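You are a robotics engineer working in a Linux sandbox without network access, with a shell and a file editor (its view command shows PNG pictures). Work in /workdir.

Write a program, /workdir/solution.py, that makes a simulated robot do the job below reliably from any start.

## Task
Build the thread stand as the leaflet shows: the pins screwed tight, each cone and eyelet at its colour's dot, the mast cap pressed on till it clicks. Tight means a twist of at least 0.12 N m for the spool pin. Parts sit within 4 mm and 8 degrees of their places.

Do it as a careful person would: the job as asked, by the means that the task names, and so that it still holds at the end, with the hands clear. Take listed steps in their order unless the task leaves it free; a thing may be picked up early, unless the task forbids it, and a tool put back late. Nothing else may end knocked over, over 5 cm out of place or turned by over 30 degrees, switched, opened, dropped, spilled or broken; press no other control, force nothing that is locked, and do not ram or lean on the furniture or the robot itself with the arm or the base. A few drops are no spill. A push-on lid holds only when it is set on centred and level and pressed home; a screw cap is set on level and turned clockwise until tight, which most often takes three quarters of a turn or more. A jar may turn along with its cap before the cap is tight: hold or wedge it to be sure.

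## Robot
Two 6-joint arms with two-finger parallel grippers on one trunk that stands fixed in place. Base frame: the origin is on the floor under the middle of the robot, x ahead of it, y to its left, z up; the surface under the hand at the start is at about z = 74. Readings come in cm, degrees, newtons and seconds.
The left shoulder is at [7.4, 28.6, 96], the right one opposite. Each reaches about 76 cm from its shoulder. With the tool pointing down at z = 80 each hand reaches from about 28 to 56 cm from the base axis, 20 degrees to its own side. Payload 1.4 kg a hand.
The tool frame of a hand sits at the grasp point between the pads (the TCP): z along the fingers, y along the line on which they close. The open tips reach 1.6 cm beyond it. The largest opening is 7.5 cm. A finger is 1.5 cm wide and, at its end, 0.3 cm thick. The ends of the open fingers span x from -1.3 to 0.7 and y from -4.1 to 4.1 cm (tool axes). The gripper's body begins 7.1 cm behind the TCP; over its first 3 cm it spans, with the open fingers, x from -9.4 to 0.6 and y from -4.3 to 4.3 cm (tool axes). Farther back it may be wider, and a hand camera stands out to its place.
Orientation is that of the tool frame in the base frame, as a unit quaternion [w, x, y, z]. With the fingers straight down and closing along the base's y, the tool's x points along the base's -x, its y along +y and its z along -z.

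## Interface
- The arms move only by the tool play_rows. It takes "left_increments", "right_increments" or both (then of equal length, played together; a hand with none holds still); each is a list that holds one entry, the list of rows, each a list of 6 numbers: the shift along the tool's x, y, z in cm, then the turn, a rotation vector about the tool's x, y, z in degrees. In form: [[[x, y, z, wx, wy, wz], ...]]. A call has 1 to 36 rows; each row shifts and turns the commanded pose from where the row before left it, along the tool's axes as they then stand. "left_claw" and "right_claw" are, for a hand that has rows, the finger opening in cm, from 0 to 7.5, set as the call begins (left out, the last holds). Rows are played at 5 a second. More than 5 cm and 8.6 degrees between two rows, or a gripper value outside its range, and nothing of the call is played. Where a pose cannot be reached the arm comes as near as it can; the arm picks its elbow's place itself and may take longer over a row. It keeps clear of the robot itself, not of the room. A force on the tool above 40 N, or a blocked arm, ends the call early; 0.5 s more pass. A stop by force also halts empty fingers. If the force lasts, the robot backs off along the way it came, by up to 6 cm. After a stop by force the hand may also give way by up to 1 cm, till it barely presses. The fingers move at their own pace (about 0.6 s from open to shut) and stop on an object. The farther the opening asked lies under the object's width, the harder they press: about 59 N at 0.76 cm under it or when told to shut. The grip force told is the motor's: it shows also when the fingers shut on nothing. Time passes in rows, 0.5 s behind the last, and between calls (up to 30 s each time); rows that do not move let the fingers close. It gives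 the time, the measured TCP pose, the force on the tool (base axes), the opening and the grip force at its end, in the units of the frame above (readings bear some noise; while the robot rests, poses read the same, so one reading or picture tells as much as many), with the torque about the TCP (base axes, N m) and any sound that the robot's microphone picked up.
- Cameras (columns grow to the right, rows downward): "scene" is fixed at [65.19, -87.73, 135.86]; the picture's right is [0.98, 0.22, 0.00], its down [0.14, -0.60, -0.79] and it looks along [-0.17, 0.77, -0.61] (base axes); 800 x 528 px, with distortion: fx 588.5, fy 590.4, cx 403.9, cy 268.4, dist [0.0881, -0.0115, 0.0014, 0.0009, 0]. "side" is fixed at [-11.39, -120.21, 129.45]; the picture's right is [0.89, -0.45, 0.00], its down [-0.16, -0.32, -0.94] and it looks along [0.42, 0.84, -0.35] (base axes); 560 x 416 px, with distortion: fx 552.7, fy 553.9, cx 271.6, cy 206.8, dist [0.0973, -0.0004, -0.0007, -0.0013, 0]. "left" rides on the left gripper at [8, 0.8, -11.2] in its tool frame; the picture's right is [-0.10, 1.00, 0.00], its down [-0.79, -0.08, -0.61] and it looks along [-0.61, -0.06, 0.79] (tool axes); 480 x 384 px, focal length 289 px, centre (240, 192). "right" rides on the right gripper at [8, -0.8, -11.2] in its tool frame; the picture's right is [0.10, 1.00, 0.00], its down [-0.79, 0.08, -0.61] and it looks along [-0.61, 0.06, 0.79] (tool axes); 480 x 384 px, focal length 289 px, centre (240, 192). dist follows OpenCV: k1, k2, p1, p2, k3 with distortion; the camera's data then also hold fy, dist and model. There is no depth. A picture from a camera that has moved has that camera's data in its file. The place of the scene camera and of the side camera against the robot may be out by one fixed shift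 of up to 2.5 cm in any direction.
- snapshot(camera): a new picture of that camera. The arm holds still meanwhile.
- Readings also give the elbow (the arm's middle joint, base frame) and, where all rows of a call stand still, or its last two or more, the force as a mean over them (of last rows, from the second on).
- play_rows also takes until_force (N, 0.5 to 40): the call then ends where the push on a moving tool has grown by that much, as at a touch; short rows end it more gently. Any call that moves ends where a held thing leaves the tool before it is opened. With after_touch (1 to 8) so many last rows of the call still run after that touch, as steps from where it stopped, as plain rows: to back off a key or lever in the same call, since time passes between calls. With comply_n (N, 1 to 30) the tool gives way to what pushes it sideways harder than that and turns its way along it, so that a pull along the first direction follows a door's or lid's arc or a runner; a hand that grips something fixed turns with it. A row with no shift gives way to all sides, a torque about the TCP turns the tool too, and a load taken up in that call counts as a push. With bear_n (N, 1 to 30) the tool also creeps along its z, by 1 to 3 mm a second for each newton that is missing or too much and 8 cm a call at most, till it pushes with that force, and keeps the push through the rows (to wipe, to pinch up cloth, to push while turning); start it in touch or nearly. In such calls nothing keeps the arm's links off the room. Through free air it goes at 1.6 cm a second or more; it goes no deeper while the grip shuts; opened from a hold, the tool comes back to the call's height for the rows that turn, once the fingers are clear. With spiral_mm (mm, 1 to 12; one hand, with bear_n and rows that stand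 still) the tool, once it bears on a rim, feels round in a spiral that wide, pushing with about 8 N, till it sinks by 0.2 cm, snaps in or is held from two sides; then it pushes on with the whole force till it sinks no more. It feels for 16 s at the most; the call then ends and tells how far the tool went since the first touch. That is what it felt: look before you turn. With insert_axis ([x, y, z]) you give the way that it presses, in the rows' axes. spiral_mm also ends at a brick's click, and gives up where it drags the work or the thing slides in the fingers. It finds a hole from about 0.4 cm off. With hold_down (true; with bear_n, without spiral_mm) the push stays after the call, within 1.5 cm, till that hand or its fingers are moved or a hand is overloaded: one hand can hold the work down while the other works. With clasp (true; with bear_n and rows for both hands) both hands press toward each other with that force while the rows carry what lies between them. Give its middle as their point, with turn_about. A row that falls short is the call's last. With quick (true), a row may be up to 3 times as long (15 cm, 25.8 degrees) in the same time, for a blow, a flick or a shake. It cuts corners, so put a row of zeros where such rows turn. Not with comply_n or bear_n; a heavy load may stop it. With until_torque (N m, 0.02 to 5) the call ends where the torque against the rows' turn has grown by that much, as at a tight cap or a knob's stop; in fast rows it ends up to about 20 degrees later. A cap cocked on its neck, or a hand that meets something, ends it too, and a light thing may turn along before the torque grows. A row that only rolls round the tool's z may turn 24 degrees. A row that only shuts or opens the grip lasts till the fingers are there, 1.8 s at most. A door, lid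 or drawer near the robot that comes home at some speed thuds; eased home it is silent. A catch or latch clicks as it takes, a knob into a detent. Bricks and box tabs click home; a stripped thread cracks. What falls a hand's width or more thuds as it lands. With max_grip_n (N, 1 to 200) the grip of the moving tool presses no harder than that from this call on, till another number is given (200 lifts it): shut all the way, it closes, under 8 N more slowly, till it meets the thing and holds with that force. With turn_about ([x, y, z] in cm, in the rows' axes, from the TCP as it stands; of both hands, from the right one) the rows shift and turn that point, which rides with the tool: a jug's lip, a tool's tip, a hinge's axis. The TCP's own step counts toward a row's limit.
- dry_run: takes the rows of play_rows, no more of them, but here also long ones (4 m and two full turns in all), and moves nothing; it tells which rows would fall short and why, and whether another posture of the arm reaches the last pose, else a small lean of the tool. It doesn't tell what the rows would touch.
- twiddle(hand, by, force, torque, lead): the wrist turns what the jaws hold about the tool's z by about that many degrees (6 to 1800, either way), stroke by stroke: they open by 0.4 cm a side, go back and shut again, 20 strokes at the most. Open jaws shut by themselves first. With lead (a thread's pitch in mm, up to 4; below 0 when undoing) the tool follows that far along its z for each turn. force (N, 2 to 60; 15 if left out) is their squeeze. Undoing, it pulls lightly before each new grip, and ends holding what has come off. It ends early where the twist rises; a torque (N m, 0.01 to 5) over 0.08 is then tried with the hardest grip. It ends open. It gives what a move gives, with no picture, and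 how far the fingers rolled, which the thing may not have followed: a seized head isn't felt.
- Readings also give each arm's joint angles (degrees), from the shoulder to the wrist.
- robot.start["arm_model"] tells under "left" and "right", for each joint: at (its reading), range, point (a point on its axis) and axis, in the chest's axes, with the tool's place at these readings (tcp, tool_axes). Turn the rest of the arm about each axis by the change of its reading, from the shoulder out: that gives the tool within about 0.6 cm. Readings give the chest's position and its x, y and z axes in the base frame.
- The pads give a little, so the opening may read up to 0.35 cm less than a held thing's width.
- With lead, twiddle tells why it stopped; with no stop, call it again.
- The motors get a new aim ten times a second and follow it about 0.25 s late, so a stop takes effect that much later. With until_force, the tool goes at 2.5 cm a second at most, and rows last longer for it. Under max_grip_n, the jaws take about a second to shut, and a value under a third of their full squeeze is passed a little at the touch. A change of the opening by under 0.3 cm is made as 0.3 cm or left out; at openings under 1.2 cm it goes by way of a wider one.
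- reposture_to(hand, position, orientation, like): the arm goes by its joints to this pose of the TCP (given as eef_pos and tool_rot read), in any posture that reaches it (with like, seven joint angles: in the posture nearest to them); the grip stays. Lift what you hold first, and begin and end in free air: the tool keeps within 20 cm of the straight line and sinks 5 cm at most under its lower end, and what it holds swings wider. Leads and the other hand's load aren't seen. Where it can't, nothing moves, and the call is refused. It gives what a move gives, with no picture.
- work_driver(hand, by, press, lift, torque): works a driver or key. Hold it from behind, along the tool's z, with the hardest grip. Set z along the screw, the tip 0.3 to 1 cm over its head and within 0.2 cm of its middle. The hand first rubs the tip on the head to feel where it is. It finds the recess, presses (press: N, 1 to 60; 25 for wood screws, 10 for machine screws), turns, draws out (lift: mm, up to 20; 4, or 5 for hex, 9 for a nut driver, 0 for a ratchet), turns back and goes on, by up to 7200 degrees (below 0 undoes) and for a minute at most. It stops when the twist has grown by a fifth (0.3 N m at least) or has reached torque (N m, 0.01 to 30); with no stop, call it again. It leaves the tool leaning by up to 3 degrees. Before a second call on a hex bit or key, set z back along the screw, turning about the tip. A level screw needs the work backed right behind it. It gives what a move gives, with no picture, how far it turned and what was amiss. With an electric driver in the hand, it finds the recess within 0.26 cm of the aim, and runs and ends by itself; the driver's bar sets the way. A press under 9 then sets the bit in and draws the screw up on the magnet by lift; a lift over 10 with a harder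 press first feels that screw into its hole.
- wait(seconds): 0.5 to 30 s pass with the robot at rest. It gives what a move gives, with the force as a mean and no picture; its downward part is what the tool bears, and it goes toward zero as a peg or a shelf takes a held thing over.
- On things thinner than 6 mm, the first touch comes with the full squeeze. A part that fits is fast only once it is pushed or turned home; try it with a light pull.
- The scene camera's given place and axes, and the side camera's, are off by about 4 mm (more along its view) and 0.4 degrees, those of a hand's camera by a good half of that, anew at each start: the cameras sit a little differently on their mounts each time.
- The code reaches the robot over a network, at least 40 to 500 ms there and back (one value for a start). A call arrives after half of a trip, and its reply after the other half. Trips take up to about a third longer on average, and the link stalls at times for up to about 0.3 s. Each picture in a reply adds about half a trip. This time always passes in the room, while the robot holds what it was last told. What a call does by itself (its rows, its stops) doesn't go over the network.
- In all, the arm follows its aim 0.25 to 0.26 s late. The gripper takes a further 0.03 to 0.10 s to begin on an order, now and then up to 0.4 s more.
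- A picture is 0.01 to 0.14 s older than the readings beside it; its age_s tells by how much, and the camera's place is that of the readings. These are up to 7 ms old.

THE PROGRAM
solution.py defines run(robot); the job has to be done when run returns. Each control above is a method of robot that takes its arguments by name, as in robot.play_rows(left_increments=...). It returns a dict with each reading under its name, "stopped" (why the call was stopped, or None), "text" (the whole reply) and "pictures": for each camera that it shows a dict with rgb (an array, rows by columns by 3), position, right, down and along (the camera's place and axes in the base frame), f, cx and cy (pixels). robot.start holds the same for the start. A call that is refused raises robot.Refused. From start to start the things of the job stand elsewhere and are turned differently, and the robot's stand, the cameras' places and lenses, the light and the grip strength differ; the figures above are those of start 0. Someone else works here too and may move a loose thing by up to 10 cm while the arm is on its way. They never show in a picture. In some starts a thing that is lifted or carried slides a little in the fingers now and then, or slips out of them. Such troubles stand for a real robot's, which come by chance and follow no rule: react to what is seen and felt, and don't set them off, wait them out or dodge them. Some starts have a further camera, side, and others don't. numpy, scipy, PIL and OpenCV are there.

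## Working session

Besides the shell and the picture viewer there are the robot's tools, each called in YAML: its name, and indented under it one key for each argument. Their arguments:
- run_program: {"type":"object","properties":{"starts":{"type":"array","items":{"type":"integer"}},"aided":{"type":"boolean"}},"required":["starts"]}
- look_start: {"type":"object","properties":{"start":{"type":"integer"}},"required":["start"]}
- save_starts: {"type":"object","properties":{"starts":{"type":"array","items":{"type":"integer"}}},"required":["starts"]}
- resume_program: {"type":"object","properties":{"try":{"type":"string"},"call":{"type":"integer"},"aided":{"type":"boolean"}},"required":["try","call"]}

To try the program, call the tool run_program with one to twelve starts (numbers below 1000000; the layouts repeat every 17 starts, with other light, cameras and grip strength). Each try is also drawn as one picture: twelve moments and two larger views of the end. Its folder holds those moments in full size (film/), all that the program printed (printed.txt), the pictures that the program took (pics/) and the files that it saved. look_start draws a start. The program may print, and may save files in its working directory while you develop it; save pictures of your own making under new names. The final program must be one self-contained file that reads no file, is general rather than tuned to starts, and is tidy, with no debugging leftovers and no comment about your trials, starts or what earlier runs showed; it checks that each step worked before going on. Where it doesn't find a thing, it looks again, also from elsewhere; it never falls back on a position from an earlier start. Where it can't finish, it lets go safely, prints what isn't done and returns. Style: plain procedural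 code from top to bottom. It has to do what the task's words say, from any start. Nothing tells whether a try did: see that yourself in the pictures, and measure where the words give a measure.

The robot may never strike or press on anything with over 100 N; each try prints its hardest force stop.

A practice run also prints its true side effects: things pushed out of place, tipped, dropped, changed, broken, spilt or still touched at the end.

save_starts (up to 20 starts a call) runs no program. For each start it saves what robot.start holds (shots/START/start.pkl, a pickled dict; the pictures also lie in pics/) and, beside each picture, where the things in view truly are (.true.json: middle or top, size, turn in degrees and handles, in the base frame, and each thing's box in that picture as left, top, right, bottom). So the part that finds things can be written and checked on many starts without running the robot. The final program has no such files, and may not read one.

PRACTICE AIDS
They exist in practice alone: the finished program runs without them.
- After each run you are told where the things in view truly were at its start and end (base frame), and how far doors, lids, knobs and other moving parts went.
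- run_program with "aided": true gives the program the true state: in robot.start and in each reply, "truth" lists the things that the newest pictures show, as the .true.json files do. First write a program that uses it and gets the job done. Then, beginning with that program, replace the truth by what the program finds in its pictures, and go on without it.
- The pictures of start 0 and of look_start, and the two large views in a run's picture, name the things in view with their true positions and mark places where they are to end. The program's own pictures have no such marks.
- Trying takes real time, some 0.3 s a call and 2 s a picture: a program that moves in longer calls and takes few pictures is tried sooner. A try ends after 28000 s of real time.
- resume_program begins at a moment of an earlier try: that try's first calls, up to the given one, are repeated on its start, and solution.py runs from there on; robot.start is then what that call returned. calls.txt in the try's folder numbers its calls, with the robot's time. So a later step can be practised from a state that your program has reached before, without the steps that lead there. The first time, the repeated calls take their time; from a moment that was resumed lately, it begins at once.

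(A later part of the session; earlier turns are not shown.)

```bash
cd /workdir && ls src && wc -l src/[a-x]_*.py && cat mk.sh nv.sh rc.sh
```

```text
a_kin.py
b_move.py
c_vis.py
d_cal.py
e_parts.py
f_find.py
g_plan.py
h_do.py
i_job.py
t10.py
t11.py
t12.py
t13.py
t14.py
t15.py
t16.py
t17.py
t18.py
t19.py
t20.py
t21.py
t4.py
t5.py
t6.py
t7.py
t8.py
t9.py
tlib.py
x_dev.py
  174 src/a_kin.py
   74 src/b_move.py
  231 src/c_vis.py
  109 src/d_cal.py
   99 src/e_parts.py
  269 src/f_find.py
  206 src/g_plan.py
  499 src/h_do.py
   72 src/i_job.py
   45 src/x_dev.py
 1778 total
#!/bin/bash
cat /workdir/src/[a-w]_*.py /workdir/src/x_dev.py "$@" > /workdir/solution.py; python3 -m py_compile /workdir/solution.py
#!/bin/bash
# compact view of notes: nv.sh run [sed range]
cat /workdir/runs/$1*/notes.txt | sed -E 's/ +/ /g; s/\[ /[/g; s/ \]/]/g; s/([ [-])0\./\1./g' | cut -c1-${W:-170} | sed -n "${2:-1,\$}p"
#!/bin/bash
# resume calls of a run: rc.sh run
for d in /workdir/runs/$1*/; do echo -n "$(basename $d): "; grep DONE $d/notes.txt | while read a k t r; do t=${t#t=}; echo -n "$k@$(awk -v t=$t '($2+0)==(t+0){n=$1} END{print n}' $d/calls.txt) "; done; echo; done
```

```bash
cd /workdir && cat src/h_do.py
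```

```text
# ---------------------------------------------------------------- looking for a part again

def survey(hand, shift=(0, 0, 0)):
    """Pictures of the hand's half of the table."""
    return [watch(hand, np.array([x, y * SIDE[hand], TABLE]) + shift, distance, tilt)
            for x, y, tilt, distance in ((32, 45, -3, 36), (44, 38, 8, 38), (58, 54, 24, 42), (66, 33, 26, 42),
                                         (64, 8, 26, 42), (46, 6, 10, 38), (31, -4, -6, 36), (32, 22, -6, 36))]


def watch(hand, target, distance, tilt, aside=0):
    """A picture of a place, taken as nearly as wished as the arm and the room allow."""
    options = [(aim(hand, target, distance + d, .6 * bearing(hand, target) + aside + a, tilt + t),
                abs(d) / 2 + abs(a) / 10 + abs(t) / 3)
               for d in (-6, 0, 6, 12) for a in (-30, 0, 30) for t in range(-12, 49, 6)]
    poses = np.array([T for T, _ in options])
    costs = np.array([cost for _, cost in options]) + .3 * awkwardness(hand, poses)
    body, points = hand_body(0), obstacles()
    for i in np.argsort(costs)[:np.isfinite(costs).sum()]:
        if over_table(poses[i], body) > 15 and gaps(hand, joints_for(hand, poses[i]), body, points).min() > 2.5:
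            travel(hand, poses[i], claw=0)
            break
    return look(hand)


def views_around(p):
    hands = [hand for hand in SIDE if p[1] * SIDE[hand] > -8]
    return [watch(hand, p, 34, np.clip(norm(p[:2] - shoulder(hand)[:2]) - 32, -5, 40), aside)
            for hand in hands for aside in ((0,), (-30, 30))[len(hands) == 1]]


def spot(part, views, allowed):
    """Finds a part on the allowed cells of the table or of the base's plate. Tells whether it is there."""
    kind, others = part['kind'], [p for p in state['parts'] if p is not part]
    loose_ones = [p for p in others if p is not state['base']]
    on_plate = distance_map(points_of([state['base']])) < .5
    allowed = allowed & (distance_map(points_of(loose_ones)) > .5) & WITHIN_REACH
    found = candidates(views, kind, rests_of(kind, 3), allowed & ~on_plate, 12)
    found += candidates(views, kind, rests_of(kind, 3), allowed & on_plate, 5, 1.6)
    for p in found:
        if 'colour' in part:
            p['score'] *= min(1, 2 * painted(views, kind, p['pose'], part['colour']))
        p['score'] *= np.mean(apart(p, loose_ones) < .7) < .3
    best = max(found, key=lambda p: p['score'], default=dict(score=0))
    note('spot', kind, [(centre(p).round(1).tolist(), round(p['pose'][2, 2], 1), round(p['score'], 2)) for p in sorted(found, key=lambda p: -p['score'])[:3]])
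    if best['score'] > .25:
        part['pose'] = best['pose']
    return best['score'] > .25


def seek(part):
    """Looks for a part that is not where it was thought to be: near by, and then everywhere."""
    views = views_around(centre(part))
    if spot(part, views, norm((GRID - centre(part))[..., :2]) < 14):
        return
    for shift in ((0, 0, 0), (5, -8, 0)):
        views += [view for hand in SIDE for view in survey(hand, shift)]
        if spot(part, views, spanned(state['table'])):
            return
    raise RuntimeError(f"the {part['kind']} can't be found")


def stand(target=None):
    """The shape of what is built, in the base's frame. With a target, all else only hides things."""
    return sum((posed(SHAPES[p['kind']], p['seat'], target is None or p is target)
                for p in state['parts'] if 'seat' in p), [])


def fix(part, seat):
    part.update(seat=seat, pose=state['base']['pose'] @ seat)


def see_stand(view, guess, search, in_front=()):
    return locate([view], stand() + list(in_front), guess, np.array([.5, .5, .15, .3, .3, 1.3]) * search, search)


def find_stand():
    """Measures anew where the base stands."""
    guess = state['base']['pose']
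    for attempt in range(3):
        views = views_around(guess[:3, 3]) if attempt < 2 else survey('left') + survey('right')
        guess = (attempt and find_base(views) or [guess])[0]
        seen = [see_stand(view, guess, 2.5) for view in best_views(views, guess[:3, 3], 3)]
        seen = [see_stand(view, B, 1) for view, (B, _) in zip(best_views(views, guess[:3, 3], 3), seen)]
        note('stand', [(untwist(inv(guess) @ B).round(2).tolist(), round(float(m), 2)) for B, m in seen])
        seen = [B for B, match in seen if match > .6]
        if seen:
            B = np.mean(seen, 0)
            state['base']['pose'] = upright(*B[:2, 3], heading(B[:, 0]))
            for part in [p for p in state['parts'] if 'seat' in p]:
                fix(part, part['seat'])
            return
    raise RuntimeError("the base can't be found")


# ---------------------------------------------------------------- handling parts

def let_go(part, rise):
    hand = part['hand']
    grip(hand, max(part['grasp']['across'], width(hand)) + 1.4)
    del part['held']
    state['told'][hand] = read_pose(hand)
    lift(hand, rise)


def dropped(part):
    """Tells whether the hand has lost its part; if so, the part is looked for."""
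    if holding(part):
        return False
    below = here(part['hand']) @ part['held']
    note('DROPPED', part['kind'], below[:3, 3], F(part['hand']))
    part['pose'] = shifted(below, (TABLE - below[2, 3]) * Z)
    let_go(part, 7)
    seek(part)
    return True


def reach_down(move):
    """Looks at a part from above and lowers the open hand round it. Tells whether it was where it was thought to be."""
    part, hand, g = move['part'], move['hand'], move['grasp']
    kind, G = part['kind'], move['turn'] @ g['pose']
    travel(hand, shifted(part['pose'] @ G, rise_over(kind, part['pose'], part['pose'] @ G) * Z), claw=g['opening'])
    view = look(hand)
    turnable = SPINS[kind] != ROUND or part['pose'][2, 2] < .9
    P, match = locate([view], SHAPES[kind], part['pose'], [.6, .6, .12, 0, 0, (2 if kind == 'base' else 6) * turnable], 1.6)
    note('take', kind, hand, untwist(inv(part['pose']) @ P)[[0, 1, 2, 4, 5]], match, likeness([view], kind, P))
    if match < .35:
        find_stand() if kind == 'base' else seek(part)
        return False
    off = norm((P - part['pose'])[:2, 3])
    part['pose'] = shifted(P, (part['pose'] - P)[2, 3] * Z)
    if off > 1.2 or not np.isfinite(awkwardness(hand, P @ G)):
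        return False
    T = P @ G
    straight(hand, shifted(T, 1.8 * Z), step=1.5)
    settle(hand, shifted(T, 1.8 * Z), .1)
    straight(hand, shifted(T, -.2 * Z * (g['across'] < 1)), step=.7)
    held = inv(here(hand)) @ P @ move['turn']
    part.update(hand=hand, grasp=g, held=shifted(held, -(held @ g['pose'])[1, 3] * Y))
    note(' down', (here(hand) - T)[:3, 3], F(hand))
    return True


def take(move):
    """Picks a part up. Tells whether that worked; if not, the part's place has been looked up anew."""
    if not reach_down(move):
        return False
    squeeze(move['hand'], SQUEEZE[move['part']['kind']])
    if holding(move['part']):
        lift(move['hand'], 4.5)
    return not dropped(move['part'])


def look_in_hand(part):
    """Measures how a part lies in the hand, and gives the picture."""
    view, C = look(part['hand']), tool_in_camera(part['hand'])
    best = -1, None
    for pitch, search in ((0, 5), (0, 18), (8, 18), (-8, 18), (18, 25), (-18, 25), (30, 25), (-30, 25)):
        held = twist([0, 0, 0, 0, pitch, 0]) @ part['held']
        x, match, _ = fit([(view, SHAPES[part['kind']], lambda x: C @ twist(x) @ held)],
                          np.array([.25, .08, .25, 1.5, 3, 1.5]) * (1, 2)[search > 5], search)
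        if match > best[0] + .1:
            best = match, twist(x) @ held
        if best[0] > .6:
            break
    note(' held', untwist(best[1] @ inv(part['held'])), best[0])
    if best[0] > .3:
        part['held'] = best[1]
    return view


def fits_at(part, T):
    """Whether the hand that holds a part can stand at T."""
    hand = part['hand']
    return (np.isfinite(awkwardness(hand, T))
            and gaps(hand, joints_for(hand, T), hand_body(width(hand)), obstacles(part)).min() > -.2)


def set_down(move):
    part, hand, P = move['part'], move['hand'], move['place']
    T = P @ move['grasp']['pose']
    travel(hand, shifted(T, 3.5 * Z), part)
    if not dropped(part):
        look_in_hand(part)
        if fits_at(part, P @ inv(part['held'])):
            T = P @ inv(part['held'])
        T = shifted(T, (points_of([dict(part, pose=P)])[:-1, 2].min()
                        - apply(T @ part['held'], SKINS[part['kind']])[:, 2].min()) * Z)
        straight(hand, shifted(T, 1.5 * Z), step=1)
        straight(hand, shifted(T, -.2 * Z), step=.5)
        note(' set', (here(hand) - T)[:3, 3], F(hand))
        straight(hand, shifted(T, (here(hand) - T)[2, 3] * Z))
        part['pose'] = P
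        let_go(part, rise_over(part['kind'], P, T))


def loose(*kinds):
    return [p for p in state['parts'] if p['kind'] in kinds and 'seat' not in p]


def put_aside(parts, keep_off=np.zeros((0, 3))):
    """Moves the first of the parts that can be moved to a free place away from the points keep_off."""
    for part in parts:
        move = plan_move(part, keep_off=keep_off)
        if move['cost'] < np.inf:
            note('aside', part['kind'], move['cost'], centre(part), move['place'][:3, 3])
            if 'held' in part or take(move):
                set_down(move)
            return
    raise RuntimeError('there is no room to work')


def fetch(parts, seat, rise, hold=None):
    """Gets one of the parts into a hand in a way that suits its seat, and tells the move that is left."""
    for _ in range(14):
        move = min((plan_move(part, seat, rise, hold) for part in parts), key=lambda m: m['cost'])
        if move['cost'] == np.inf:
            around = points_of(parts[:1] + [dict(parts[0], pose=seat)])[:-1]
            others = [p for p in loose('pin', 'holder', 'cone', 'guide', 'cap') if p is not parts[0]]
            put_aside(sorted(others, key=lambda p: norm((centre(p) - centre(parts[0]))[:2])),
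                      np.concatenate([around + shift for shift in (0, -9 * X, 6 * Y, -6 * Y)]))
            continue
        note('move', move['cost'], move['last'], centre(move['part']).round(), move['place'][:3, 3].round(), round(np.degrees(np.arccos(-move['grasp']['pose'][2, 2]))))
        if take(move):
            if move['last']:
                return move
            set_down(move)
    raise RuntimeError(f"the {parts[0]['kind']} could not be picked up")


# ---------------------------------------------------------------- drawing the base nearer

def overreach(B):
    """By how much the farthest stud or the socket lies beyond the reach at which they can be worked on."""
    places = apply(B, np.r_[STUDS, [SOCKET]])[:, :2]
    return (np.min([norm(places - shoulder(hand)[:2]) for hand in SIDE], 0) - [61, 61, 61, 61, 58.5]).max()


def best_pull():
    """The best hand, grasp and way in which to draw the base, and the parts that are in that way."""
    base, B, best = state['base'], state['base']['pose'], (np.inf,)
    things = [(p, points_of([p])[:-1]) for p in state['parts'] if p is not base] + [(dict(kind=None), state['strange'])]
    costs = hold_costs('base', B, rise=3)[0, :, 0]
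    for k in np.argsort(costs)[:min(14, np.isfinite(costs).sum())]:
        hand, g = holds_of('base')[k]
        for aside in (-20, 0, 20):
            way = -rot(Z, bearing(hand, apply(B, SOCKET)) + aside)[:, 0] * min(overreach(B) + 2.5, 7)
            stages = [shifted(B, share * way) for share in (0, .5, 1)]
            swept = cKDTree(np.concatenate([apply(P, SKINS['base'])[:, :2] for P in stages]))
            postures = [joints_for(hand, P @ g['pose']) for P in stages]
            in_way = [p for p, points in things if len(points) and (
                swept.query(points[:, :2])[0].min() < 2.2
                or min(gaps(hand, q, g['body'], points)[:-1].min() for q in postures) < 1)]
            cost = (costs[k] + awkwardness(hand, stages[2] @ g['pose']) + abs(aside) / 20 + 1.5 * overreach(stages[2])
                    + sum(2 if p['kind'] in ('pin', 'holder', 'cone', 'guide', 'cap') else np.inf for p in in_way))
            if cost < best[0]:
                best = cost, hand, g, way, in_way
    return best


def draw_base():
    """Draws the base toward an arm, eased off the table by its socket, till all of it is within reach."""
    base = state['base']
    for _ in range(16):
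        cost, *pull = best_pull() if overreach(base['pose']) > 0 else [np.inf]
        if cost == np.inf:
            return
        hand, g, way, in_way = pull
        note('pull', cost, hand, g['across'], way, [p['kind'] for p in in_way], overreach(base['pose']))
        if in_way:
            length = (overreach(base['pose']) + 9) / norm(way)
            put_aside(in_way, np.concatenate([points_of([base]) + share * way for share in np.linspace(0, length, 4)]))
        elif reach_down(dict(part=base, hand=hand, grasp=g, turn=np.eye(4))):
            T = here(hand)
            squeeze(hand, SQUEEZE['base'])
            if holding(base) and straight(hand, shifted(T, 2.4 * Z), step=.6):
                note(' lifted', (here(hand) - T)[:3, 3], F(hand))
                straight(hand, shifted(T, way + 2.4 * Z), step=.5)
            note(' pulled', (here(hand) - T)[:3, 3], F(hand))
            if holding(base):
                straight(hand, shifted(T, (here(hand) - T)[:3, 3] * [1, 1, 0]), step=.5)
                base['pose'] = shifted(base['pose'], (here(hand) - T)[:3, 3] * [1, 1, 0])
            let_go(base, 5)
            find_stand()
            report(base)


# ---------------------------------------------------------------- screwing

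def best_stroke(seat):
    """The worth, the hand, the grasp and the headings, clockwise, with which a nut is best turned at its seat."""
    headings, points, best = np.arange(175, -180, -5), obstacles(), (-np.inf,)
    for hand in SIDE:
        for g in NUT_GRASPS:
            poses = pose(seat[:3, 3] + .3 * Z, rot(Z, headings)) @ g['pose']
            cost = np.maximum(awkwardness(hand, poses), awkwardness(hand, shifted(poses, Z)))
            fine = [c < 7 and gaps(hand, joints_for(hand, T), g['body'], points).min() > .5 for T, c in zip(poses, cost)]
            for run in np.split(np.arange(len(headings)), np.flatnonzero(np.diff(fine)) + 1):
                worth = min(5 * (len(run) - 1), 190) - 20 * g['cost'] - 5 * np.mean(cost[run])
                if fine[run[0]] and len(run) > 12 and worth > best[0]:
                    easy = run[(cost + awkwardness(hand, shifted(poses, 3 * Z)))[run[:-min(len(run) - 3, 18)]].argmin()]
                    best = worth, hand, g, headings[run[0]], headings[easy], headings[run[-1]]
    return best


def arc(hand, axis, G, start, end, step=7.5):
    """The path of a tool that holds a thing by G and turns it about an upright axis."""
    return list(joints_for(hand, pose(axis, rot(Z, np.linspace(start, end, int(abs(end - start) / step) + 2)[1:])) @ G))


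def start_thread(part, T, last):
    """Sets the nut on its stud and turns it. Tells whether a light pull then fails to lift it."""
    hand, P, G = part['hand'], T @ part['held'], inv(part['held'])
    start = heading(P[:, 0])
    end = max(last, start - 110)
    straight(hand, shifted(T, .1 * Z), step=.5)
    note(' on', (here(hand) - T)[:3, 3], F(hand))
    play(hand, arc(hand, P[:3, 3] + .2 * Z, G, start, end))
    low = here(hand)
    note(' turn', (here(hand) @ inv(G) - P)[:3, 3], F(hand))
    straight(hand, shifted(told(hand), 1.7 * Z), step=.4)
    note(' pull', (here(hand) @ inv(G) - P)[:3, 3], F(hand))
    if (here(hand) - low)[2, 3] < .75:
        straight(hand, shifted(told(hand), -1.35 * Z), step=.4)
        return True
    play(hand, arc(hand, P[:3, 3] + 2.2 * Z, G, end, start))
    return False


def tighten(part, T, first, easy, last):
    """Turns a started nut, stroke by stroke, till the twist rises and the fingers slip. Tells whether it did."""
    hand, g = part['hand'], part['grasp']
    axis, G = (T @ part['held'])[:3, 3] + .55 * Z, g['pose']
    stops = np.linspace(first, last, int(np.ceil((first - last) / 60)) + 1)
    felt, turned, tight = [], 0, False

    def swing_back(to):
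        grip(hand, g['opening'])
        state['told'][hand] = read_pose(hand)
        play(hand, arc(hand, axis, G, first - (first + 20 - heading((here(hand) @ inv(G))[:, 0])) % 360 + 20, to, 16), quick=True)

    def turn(start, end):
        through = play(hand, arc(hand, axis, G, start, end)) and holding(part)
        felt.append(state['reply'][hand + '_wrist_torque'][2])
        return through

    while not tight and turned < 3300:
        swing_back(first)
        settle(hand, pose(axis, rot(Z, first)) @ G, .1)
        squeeze(hand, SQUEEZE['pin'])
        for start, end in zip(stops, stops[1:]):
            turned += start - end
            axis[2] -= (start - end) / 3600 * (turned < 2000)
            if not turn(start, end + 12 * (turned > 1650)):
                break
            if turned > 1650:
                if not turn(end + 12, end):
                    break
                tight = min(felt[-2:]) > np.median(felt) + .14
                if tight:
                    break
            across = here(hand)[:3, 1] * [1, 1, 0]
            axis += .3 * across * (across @ ((here(hand) @ inv(G))[:3, 3] - axis))
    note(' felt', turned, axis - (T @ part['held'])[:3, 3], (100 * np.array(felt)).round().astype(int).tolist(), F(hand))
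    swing_back(easy)
    return tight


# ---------------------------------------------------------------- fitting parts

# For each kind: the height over its seat at which it meets its partner, from which it is lined up,
# and at which to feel whether it goes on.
ENTRIES = dict(pin=(.9, 3, ()), holder=(6.6, 7.8, (5.6, -.2)), cone=(6.3, 7.5, (3.1, -.2)), tube=(2.8, 4, (1.9, -.2)),
               extension=(2.4, 3.6, (1.5, -.3)), guide=(2.2, 3.3, (1.4, .6, -.3)), cap=(.8, 2, (-.1,)))
# Aims round the place that the picture shows: along the camera's view, in which it tells least, and across.
TRIES = ((0, 0), (0, 0), (-.17, 0), (.17, 0), (0, .14), (0, -.14), (-.34, 0), (.34, 0),
         (-.17, .16), (.17, -.16), (-.17, -.16), (.17, .16))


def seen_shift(view, part, target, point):
    """How far from where it is thought to be a picture shows a point of the target that a held part fits on."""
    B = state['base']['pose']
    in_front = posed(SHAPES[part['kind']], inv(B) @ true_tool(view['hand'], view['q']) @ part['held'], False)
    seen, match = see_stand(view, B, 1, in_front)
    seen = seen if match > .35 else B
    closer, fine = locate([view], stand(target) + in_front, seen, [.15, .15, .1, 0, 0, 0], reaches=(5, 4, 2.5, 1.5))
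    note(' target', apply(seen @ inv(B), point) - point, match, apply(closer @ inv(B), point) - point, fine)
    return apply((closer if fine > .4 else seen) @ inv(B), point) - point


def line_up(part, target, P):
    """The tool's pose that puts a held part at P, as seen from just above. None if the part has slid too far."""
    hand, (entry, rise, _) = part['hand'], ENTRIES[part['kind']]
    for _ in range(3):
        view = look_in_hand(part)
        T = shifted(P, seen_shift(view, part, target, P[:3, 3] + entry * Z)) @ inv(part['held'])
        if not fits_at(part, T):
            return None
        off = untwist(inv(here(hand)) @ shifted(T, rise * Z))
        if norm(off[:3]) < .7 and norm(off[3:]) < 4:
            break
        straight(hand, shifted(T, rise * Z), step=1)
    return T


def slide_down(hand, T, levels):
    """Lowers the tool level by level over T; tells whether nothing held it up."""
    for z in levels:
        straight(hand, shifted(T, z * Z), step=.4)
        note('  level', z, (here(hand) - T)[:3, 3], height_over(hand, T), F(hand)[:14])
        if height_over(hand, T) > max(z, 0) + .65:
            return False
    return True


def press_home(hand, T):
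    """Pushes straight down at T, harder and harder. Tells whether a click was heard."""
    for _ in range(30):
        lower = joints_for(hand, shifted(T, (height_over(hand, T) - .4) * Z))
        through = play(hand, [inverse(hand, state['told'][hand]) + .8 * (lower - loaded_joints(hand))])
        note('  press', (true_tool(hand, loaded_joints(hand)) - T)[:3, 3], F(hand)[:14])
        if any(sound in str(state['reply'].get('heard')) for sound in ('snap', 'click')):
            return True
        if not through or state['reply'][hand + '_wrist_force'][2] > 34:
            break
    return False


def engage(part, target, P, stroke):
    """Tries a held part on its target till it goes on. Gives the tool's pose at the seat, or None."""
    hand, kind = part['hand'], part['kind']
    entry, rise, levels = ENTRIES[kind]
    for along, across in TRIES:
        T = line_up(part, target, P) if holding(part) else None
        if T is None:
            break
        T = shifted(T, along * np.cross(T[:3, 1], Z) + across * T[:3, 1])
        straight(hand, shifted(T, (entry + .45) * Z), step=.5)
        settle(hand, shifted(T, (entry + .45) * Z), .08)
        if kind == 'pin':
            home = start_thread(part, T, stroke[-1])
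        else:
            home = slide_down(hand, T, levels) and (kind != 'cap' or press_home(hand, T))
        if home and holding(part):
            return T
        straight(hand, shifted(T, rise * Z), step=.7)


def sits(part):
    """Looks whether a part sits in its place, and whether the base has stayed where it was."""
    p, B = centre(part), state['base']['pose']
    tilt = np.clip(norm(p[:2] - shoulder(part['hand'])[:2]) - 27, 15, 40)
    for aside in (0, 30, -30):
        view = watch(part['hand'], (p + B[:3, 3]) / 2 if p[2] < 90 else p - 4 * Z, 32, tilt, aside)
        seen, match = see_stand(view, B, 1)
        P, fine = locate([view], stand(part), seen, [.15, .15, .4, 0, 0, 0])
        note(' sits', untwist(inv(B) @ seen)[[0, 1, 2, 5]], match, (P - seen)[:3, 3], fine)
        if match < .45 or norm((seen - B)[:2, 3]) > .6 or abs(heading((inv(B) @ seen)[:, 0])) > 1.2:
            find_stand()
            B = state['base']['pose']
        if fine > .35:
            return True
    return False


def put_on(parts, target, place):
    """Fits one of the parts on the target, at a place on the base, and checks that it is there."""
    kind = parts[0]['kind']
    for _ in range(6):
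        seat, rise, hold, stroke = state['base']['pose'] @ pose(place), ENTRIES[kind][1], None, None
        if kind == 'pin':
            _, *found = best_stroke(seat)
            if not found:
                raise RuntimeError('a stud is out of reach')
            hold, stroke = found[:2], found[2:]
            note('stroke', hold[0], hold[1]['cost'] * 15, *stroke)
        move = fetch(parts, seat, rise, hold)
        part, hand = move['part'], move['hand']
        P = pose(seat[:3, 3], rot(Z, stroke[1])) if stroke else move['place']
        travel(hand, shifted(P, rise * Z) @ inv(part['held']), part)
        T = engage(part, target, P, stroke)
        if T is None:
            if not dropped(part):
                put_aside([part])
            find_stand()
            continue
        if stroke:
            part['slack'] = not tighten(part, T, *stroke)
        else:
            straight(hand, shifted(T, max(height_over(hand, T) - .1, 0) * Z), step=.7)
        let_go(part, rise_over(kind, P, T))
        fix(part, pose(place))
        if sits(part):
            report(part)
            return
        del part['seat']
        seek(part)
    raise RuntimeError(f'the {kind} would not go on')
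```

```bash
cd /workdir && cat src/i_job.py src/x_dev.py src/t18.py src/a_kin.py src/b_move.py
```

```text
# ---------------------------------------------------------------- the job

def map_table(views):
    """Notes where the parts and the free table are, and what else stands in the way."""
    parts = find_parts(views, state['base'])
    for rack in [p for p in parts if p['kind'] == 'full_rack']:
        rack['kind'] = 'rack'
        parts += [dict(kind=kind, pose=rack['pose'] @ T) for kind, T in IN_RACK.items()]
    cones = [p for p in parts if p['kind'] == 'cone']
    shares = [[painted(best_views(views, centre(p), 4), 'cone', p['pose'], c) for c in COLOURS] for p in cones]
    for i, j in zip(*linear_sum_assignment(np.reshape(shares, (-1, 4)), maximize=True)):
        cones[i]['colour'] = COLOURS[j]
    state['parts'] = parts
    state['table'] = state['bare'] | (distance_map(points_of(parts)) < 3) & spanned(state['bare'])
    state['table'] &= GRID[..., 0] > min(centre(p)[0] for p in parts) - 2.5
    known = state['table'] | (distance_map(points_of(parts)) < 4.5)
    inside = cv2.distanceTransform((~known).astype(np.uint8), cv2.DIST_L2, 5) * CELL
    odd = (inside > 1) & (GRID[..., 0] > 55)
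    state['strange'] = (GRID + np.minimum(1.6 * inside, 30)[..., None] * Z)[::2, ::2][odd[::2, ::2]]


def get_bearings():
    """Calibrates the arms on the base and maps the table."""
    fingers, views = {}, []
    for hand in SIDE:
        travel(hand, parking(hand))
        fingers[hand] = max((measure_fingers(hand) for _ in range(2)), key=lambda m: m[1])
    for shift in ((0, 0, 0), (5, -8, 0), (5, 8, 0)):
        views += [view for hand in SIDE for view in survey(hand, shift)]
        found = find_base(views)
        if found:
            break
    else:
        raise RuntimeError("the base can't be found")
    base, sightings = found[0], [found[1]]
    base = calibrate(fingers, sightings, bundle(fingers, sightings, base))
    views += [view for view, _ in sightings[1:]]
    for view in views:
        view['eye'] = true_camera(view['hand'], view['q'])
    sightings = [(view, measure_base(view, base, 1)) for view in views
                 if in_sight(view, [apply(base, SKINS['base'])]).mean() > .7]
    state['base'] = dict(kind='base', pose=bundle(fingers, sightings, base), seat=np.eye(4))
    note('fingers', [round(m[1], 2) for m in fingers.values()], 'sightings', np.array([m[1] for _, m in sightings]))
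    for hand in SIDE:
        note(hand, state['arm'][hand]['error'][:11], np.std([untwist(inv(pose(base[:3, 3])) @ true_camera(hand, v['q']) @ m[0] @ inv(state['base']['pose']) @ pose(base[:3, 3])) for v, m in sightings if v['hand'] == hand and m[1] > .7], 0))
    for view in views:
        view['eye'] = true_camera(view['hand'], view['q'])
    map_table(views)


def built(kind, place):
    """The part of a kind that sits at a place on the base, if any."""
    return next((p for p in state['parts'] if p['kind'] == kind and 'seat' in p
                 and norm((p['seat'][:3, 3] - place)[:2]) < 1), None)


def build():
    """Fits the parts in the leaflet's order: the hardest stud first, else the handiest part."""
    for kind, under in dict(pin=None, holder='pin', cone='pin', tube=None, extension='tube', guide='extension',
                            cap='extension').items():
        while True:
            jobs = [([p for p in loose(kind) if p.get('colour', colour) == colour], built(under, place) or state['base'], place)
                    for colour, place in zip(COLOURS, SEATS[kind]) if not built(kind, place)]
            if not jobs:
                break
            if kind == 'pin':
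                jobs.sort(key=lambda job: best_stroke(state['base']['pose'] @ pose(job[2]))[0])
            if kind == 'cone':
                jobs.sort(key=lambda job: plan_move(job[0][0], state['base']['pose'] @ pose(job[2]), 7.5)['cost'])
            put_on(*jobs[0])
import pickle, time, os, glob
np.set_printoptions(precision=2,suppress=True,linewidth=200)
TAG=['']; T0=time.time(); NOTES=open('notes.txt','a',buffering=1)
def fmt(a): return f'{a:.2f}' if isinstance(a,(float,np.floating)) else str(a)
def note(*a): print(*map(fmt,a),file=NOTES)
_command=command
def command(name,**kw):
    r=_command(name,**kw)
    if 'truth' in r: state['truth']=r['truth']
    e={k:str(v)[:110] for k,v in r.items() if not k.startswith(('left_','right_','chest','text','pictures','truth','time')) and 'joints allow' not in k and v is not None}
    if e: note('  !!',r['time'],e)
    return r
def look(hand,tag=None):
    r=state['robot'].snapshot(camera=hand); p=r['pictures'][hand]
    if 'truth' in r: state['truth']=r['truth']
    import inspect
    e=dict(cam=hand,tag=tag or TAG[0] or inspect.stack()[1].function,pic=p,r={k:v for k,v in state['reply'].items() if k not in('text','pictures','truth')},truth=r.get('truth'),
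           error={h:state['arm'][h]['error'].copy() for h in SIDE},mount=state['mount'],parts=[{k:v for k,v in p.items() if k!='grasp'} for p in state['parts']])
    with open('log.pkl','ab') as f: pickle.dump(e,f)
    state['n']=state.get('n',0)+1
    if e['tag'] not in('survey','calibrate','watch','measure_fingers'): note(f"   [{state['n']-1} {e['tag']} t={state['reply']['time']:.0f}]")
    if hand in SIDE: return make_view(hand,p,width(hand))
def save_state(name): pickle.dump({k:v for k,v in state.items() if k not in('robot','reply','lays','n')},open(f'{name}.pkl','wb'))
def load_state(robot,path):
    state.update(pickle.load(open(glob.glob(path)[0],'rb'))); state.update(robot=robot,reply=robot.start,lays={})
    state['told']={h:read_pose(h) for h in SIDE}
def start_no(): return int(os.getcwd().split('start')[-1])
def F(hand):
    r=state['reply']; return f"F={np.array(r[hand+'_wrist_force']).round().astype(int)} M={r[hand+'_wrist_torque']} w={width(hand)} g={r[hand+'_grasp_force']:.0f}"
def truth_near(kind,p):
    L=[t for t in state.get('truth') or [] if t['name'].split()[-1]==kind]
    if L:
        t=min(L,key=lambda t:norm(np.array(t['centre'][:2])-p[:2])); return (np.array(t['centre'])-p).round(2),t['yaw'],t['tilt']
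def report(part):
    t=state['reply']['time']; note('DONE',part['kind'],f't={t:.1f} real={time.time()-T0:.0f}',truth_near(part['kind'],centre(part))); save_state(f's{t:.1f}')
def guarded(fn):
    import traceback
    try: fn()
    except Exception: note(traceback.format_exc()); print(traceback.format_exc()[-400:])
def resume(robot):
    t=robot.start['time']; n=start_no()
    if t==0: begin(robot); return False
    c=sorted(glob.glob(f'/workdir/runs/*_start{n}/s{t:.1f}.pkl'))
    mapped=len(c)==0 or len([p for p in pickle.load(open(c[-1],'rb'))['parts'] if 'seat' in p])<2 and n<34 and t<155
    load_state(robot,f'/workdir/v/s{n}.pkl' if mapped else c[-1]); state['base']=state['parts'][0]; return True
def run(robot):
    def job():
        if not resume(robot): get_bearings(); grip('left',0); save_state(f"s{state['reply']['time']:.1f}")
        draw_base()
        build()
    guarded(job)
import cv2
import numpy as np
from scipy.optimize import least_squares, linear_sum_assignment
from scipy.spatial import cKDTree
from scipy.spatial.transform import Rotation

# Lengths are in cm, angles in degrees, poses are 4 x 4 matrices in the robot's base frame.
X, Y, Z = np.eye(3)
SIDE = {'left': 1, 'right': -1}
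TABLE = 74.0
state = {}                      # the robot, its last reply, its calibration and the parts' places


# ---------------------------------------------------------------- poses

inv = np.linalg.inv


def rot(axis, degrees):
    x, y, z = axis
    K = np.array([[0, -z, y], [z, 0, -x], [-y, x, 0]])
    angle = np.radians(degrees)[..., None, None]
    return np.eye(3) + np.sin(angle) * K + (1 - np.cos(angle)) * (K @ K)


def pose(p=(0, 0, 0), R=np.eye(3)):
    T = np.zeros(max(np.shape(p)[:-1], R.shape[:-2]) + (4, 4))
    T[..., :3, :3], T[..., :3, 3], T[..., 3, 3] = R, p, 1
    return T


def apply(T, points):
    return np.asarray(points, float) @ T[:3, :3].T + T[:3, 3]


def twist(x):
    return pose(x[:3], cv2.Rodrigues(np.radians(x[3:6]))[0])


def untwist(T):
    return np.concatenate([T[..., :3, 3], Rotation.from_matrix(T[..., :3, :3]).as_rotvec(degrees=True)], -1)


def shifted(T, shift):
    return pose(shift) @ T


def upright(x, y, yaw=0.0, z=TABLE):
    return pose((x, y, z), rot(Z, yaw))


def heading(v):
    return np.degrees(np.arctan2(v[..., 1], v[..., 0]))


def wrap(degrees):
    return (degrees + 180) % 360 - 180


def norm(v):
    return np.linalg.norm(v, axis=-1)


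def tool(p, toward, tilt=0.0):
    """Fingers down, leaning by tilt toward the heading that the hand camera faces."""
    return pose(p, rot(Z, toward) @ rot(Y, 180 - tilt))


# ---------------------------------------------------------------- the arms

WRIST_TO_TCP = np.array([4.4, 0, 16.64])
# The readings' errors: six joint offsets, shift and lean of the arm's foot, sag and play of
# the wrist, the camera's shift and turn on its mount, and the sag of the shoulder.
ERROR_MEAN = np.r_[0, .75, .1, 0, 0, 0, 0, 0, -.1, 0, -1.3, .28, .12, .19, np.zeros(6), .45]
ERROR_SPREAD = np.r_[.6, .5, .5, 3, 2, 2, .25, .25, .2, .3, .4, .2, .12, .05, [.17] * 3, [.2] * 3, .3]


def shoulder(hand):
    return np.array([6, 30 * SIDE[hand], 96.0])


def arm_points(hand, q):
    """The tool's pose, and the places of elbow, wrist pitch joint and wrist."""
    q = q.T
    R = rot(Z, q[0])
    elbow = shoulder(hand) + 2 * R[..., 0] + 26.4 * (R @ rot(Y, q[1]))[..., 2]
    bend = elbow + R @ rot(Y, q[1] + q[2]) @ [-6, 0, 24.5]
    R = R @ rot(Y, q[1] + q[2] + q[3])
    wrist = bend + 7.39 * R[..., 2]
    R = R @ rot(X, q[4]) @ rot(Z, q[5])
    return pose(wrist + R @ WRIST_TO_TCP, R), elbow, bend, wrist


def forward(hand, q):
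    return arm_points(hand, q)[0]


def inverse(hand, T):
    """Joint angles for a pose; the elbow is straight where the arm is too short."""
    w = T[..., :3, 3] - T[..., :3, :3] @ WRIST_TO_TCP - shoulder(hand)
    R = rot(Z, -heading(w)) @ T[..., :3, :3]
    pitch = np.arctan2(-R[..., 0, 2], -R[..., 2, 2]) + np.pi
    r, h = norm(w[..., :2]) - 2 - 7.39 * np.sin(pitch), w[..., 2] - 7.39 * np.cos(pitch)
    upper, fore = 26.4, np.hypot(6, 24.5)
    c = np.clip((r * r + h * h - upper ** 2 - fore ** 2) / (2 * upper * fore), -1, 1)
    q1 = np.arctan2(r, h) - np.arctan2(fore * np.sqrt(1 - c * c), upper + fore * c)
    q2 = np.arccos(c) + np.arctan2(6, 24.5)
    return np.degrees([np.radians(heading(w)), q1, q2, pitch - q1 - q2, -np.arcsin(np.clip(R[..., 1, 2], -1, 1)),
                       np.arctan2(R[..., 1, 0], R[..., 1, 1])]).T


def margin(q):
    """Degrees left to the nearest joint stop."""
    return np.minimum(q - [-120, -60, 20, -88, -88, -118], [120, 118, 172, 88, 88, 118] - q).min(-1)


def arm_model(hand, e):
    """An arm with errors e. The readings are right about the TCP in the middle of the arm's range."""
    q = np.array([0, 25, 95, 60, 0, 0.0])
    lean = pose(shoulder(hand)) @ twist(np.r_[0, 0, 0, e[9:11], 0]) @ pose(-shoulder(hand))
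    foot = shifted(lean, e[6:9] + (forward(hand, q) - lean @ forward(hand, q + e[:6]))[:3, 3])
    return dict(error=e, foot=foot, camera=state['mount'][hand] @ twist(e[14:20]))


def joint_errors(hand, q):
    """By how much the joints truly differ from their readings; the foot's share fades near full stretch."""
    arm, (T, _, bend, _) = state['arm'][hand], arm_points(hand, q)
    e = arm['error']
    errors = wrap(inverse(hand, T + .001 * (arm['foot'] @ T - T)) - q) / .001
    errors = e[:6] + errors / np.maximum(abs(errors).max(-1, keepdims=True) / 7.4, 1)
    pitch, lean = np.radians(q[..., 1:4].sum(-1)), np.radians(q[..., 4])
    on_pitch = np.sin(pitch) * (1.0 + 0.52 * np.cos(lean))
    errors[..., 1] += e[20] * (norm((bend - shoulder(hand))[..., :2]) / 32 - 1)
    errors[..., 3] += e[11] * on_pitch + e[12] * np.tanh(on_pitch / .1)
    errors[..., 4] += e[13] * np.tanh(5 * np.sin(lean) * np.cos(pitch))
    return errors


def true_tool(hand, q):
    return forward(hand, q + joint_errors(hand, q))


def true_camera(hand, q):
    return true_tool(hand, q) @ state['arm'][hand]['camera']


def joints_for(hand, T, rounds=4):
    """The joint readings at which the tool truly stands at T."""
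    q = true = inverse(hand, T)
    for _ in range(rounds):
        q = true - joint_errors(hand, np.maximum(q, [-999, -999, 16, -999, -999, -999]))
    q[..., 2] *= true[..., 2] > 14
    return q


def read_pose(hand):
    w, x, y, z = state['reply'][hand + '_tool_rot']
    return pose(state['reply'][hand + '_eef_pos'], Rotation.from_quat([x, y, z, w]).as_matrix())


def joints(hand):
    return inverse(hand, read_pose(hand))


def here(hand):
    return true_tool(hand, joints(hand))


def width(hand):
    return state['reply'][hand + '_width']


def bearing(hand, p):
    return heading(p[..., :2] - shoulder(hand)[:2])

# ---------------------------------------------------------------- moving

def command(name, **arguments):
    state['reply'] = getattr(state['robot'], name)(**arguments)
    return state['reply']


def play(hand, path, claw=None, **options):
    """Leads the arm through joint readings, one a row, from where it was last told to be. Tells if it got through."""
    if claw is not None:
        options[hand + '_claw'] = float(np.clip(claw, 0, 7.5))
    poses = [state['told'][hand]] + [forward(hand, q) for q in path]
    rows = []
    for A, B in zip(poses, poses[1:]):
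        pieces = 1 + int(max(norm(untwist(inv(A) @ B).reshape(2, 3)) / [4.9, 8.5]) / (3 if 'quick' in options else 1))
        step = untwist(inv(A) @ B) / pieces
        rows += [untwist(inv(twist(k * step)) @ twist((k + 1) * step)).tolist() for k in range(pieces)]
    state['told'][hand] = poses[-1]
    for i in range(0, len(rows), 36):
        if command('play_rows', **{hand + '_increments': [rows[i:i + 36]]}, **options)['stopped']:
            state['told'][hand] = read_pose(hand)
            return False
    return True


def told(hand):
    return true_tool(hand, inverse(hand, state['told'][hand]))


def loaded_joints(hand):
    """The joint readings of a hand that pushes, with the bending that the motors don't see."""
    q = joints(hand)
    return q - [.3, .3, .35, .14, .14, .14] * (inverse(hand, state['told'][hand]) - q)


def height_over(hand, T):
    return (true_tool(hand, loaded_joints(hand)) - T)[2, 3]


def line(hand, A, B, step=3.0):
    d = untwist(inv(A) @ B)
    n = int(max(1, np.ceil(norm(d[:3]) / step), np.ceil(norm(d[3:]) / 6)))
    return [joints_for(hand, A @ twist(d * k / n)) for k in range(1, n + 1)]


def swing(hand, qa, qb, step=4.0):
    """A path that is straight in the joints."""
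    poses = forward(hand, np.linspace(qa, qb, 21))
    rows = inv(poses[:-1]) @ poses[1:]
    turns = np.degrees(Rotation.from_matrix(rows[:, :3, :3]).magnitude())
    count = int(20 * max(norm(rows[:, :3, 3]).max() / step, turns.max() / 8)) + 1
    return list(np.linspace(qa, qb, count + 1)[1:])


def straight(hand, T, step=3.0, **options):
    return play(hand, line(hand, told(hand), T, step), **options)


def settle(hand, T, within=0.05):
    for _ in range(3):
        off = untwist(inv(here(hand)) @ T)
        if norm(off[:3]) < within and norm(off[3:]) < 0.5:
            break
        state['told'][hand] = read_pose(hand)
        straight(hand, T)


def grip(hand, opening):
    play(hand, [inverse(hand, state['told'][hand])] * 2, claw=opening)


def squeeze(hand, force):
    play(hand, [inverse(hand, state['told'][hand])] * 2, claw=0, max_grip_n=force)
```

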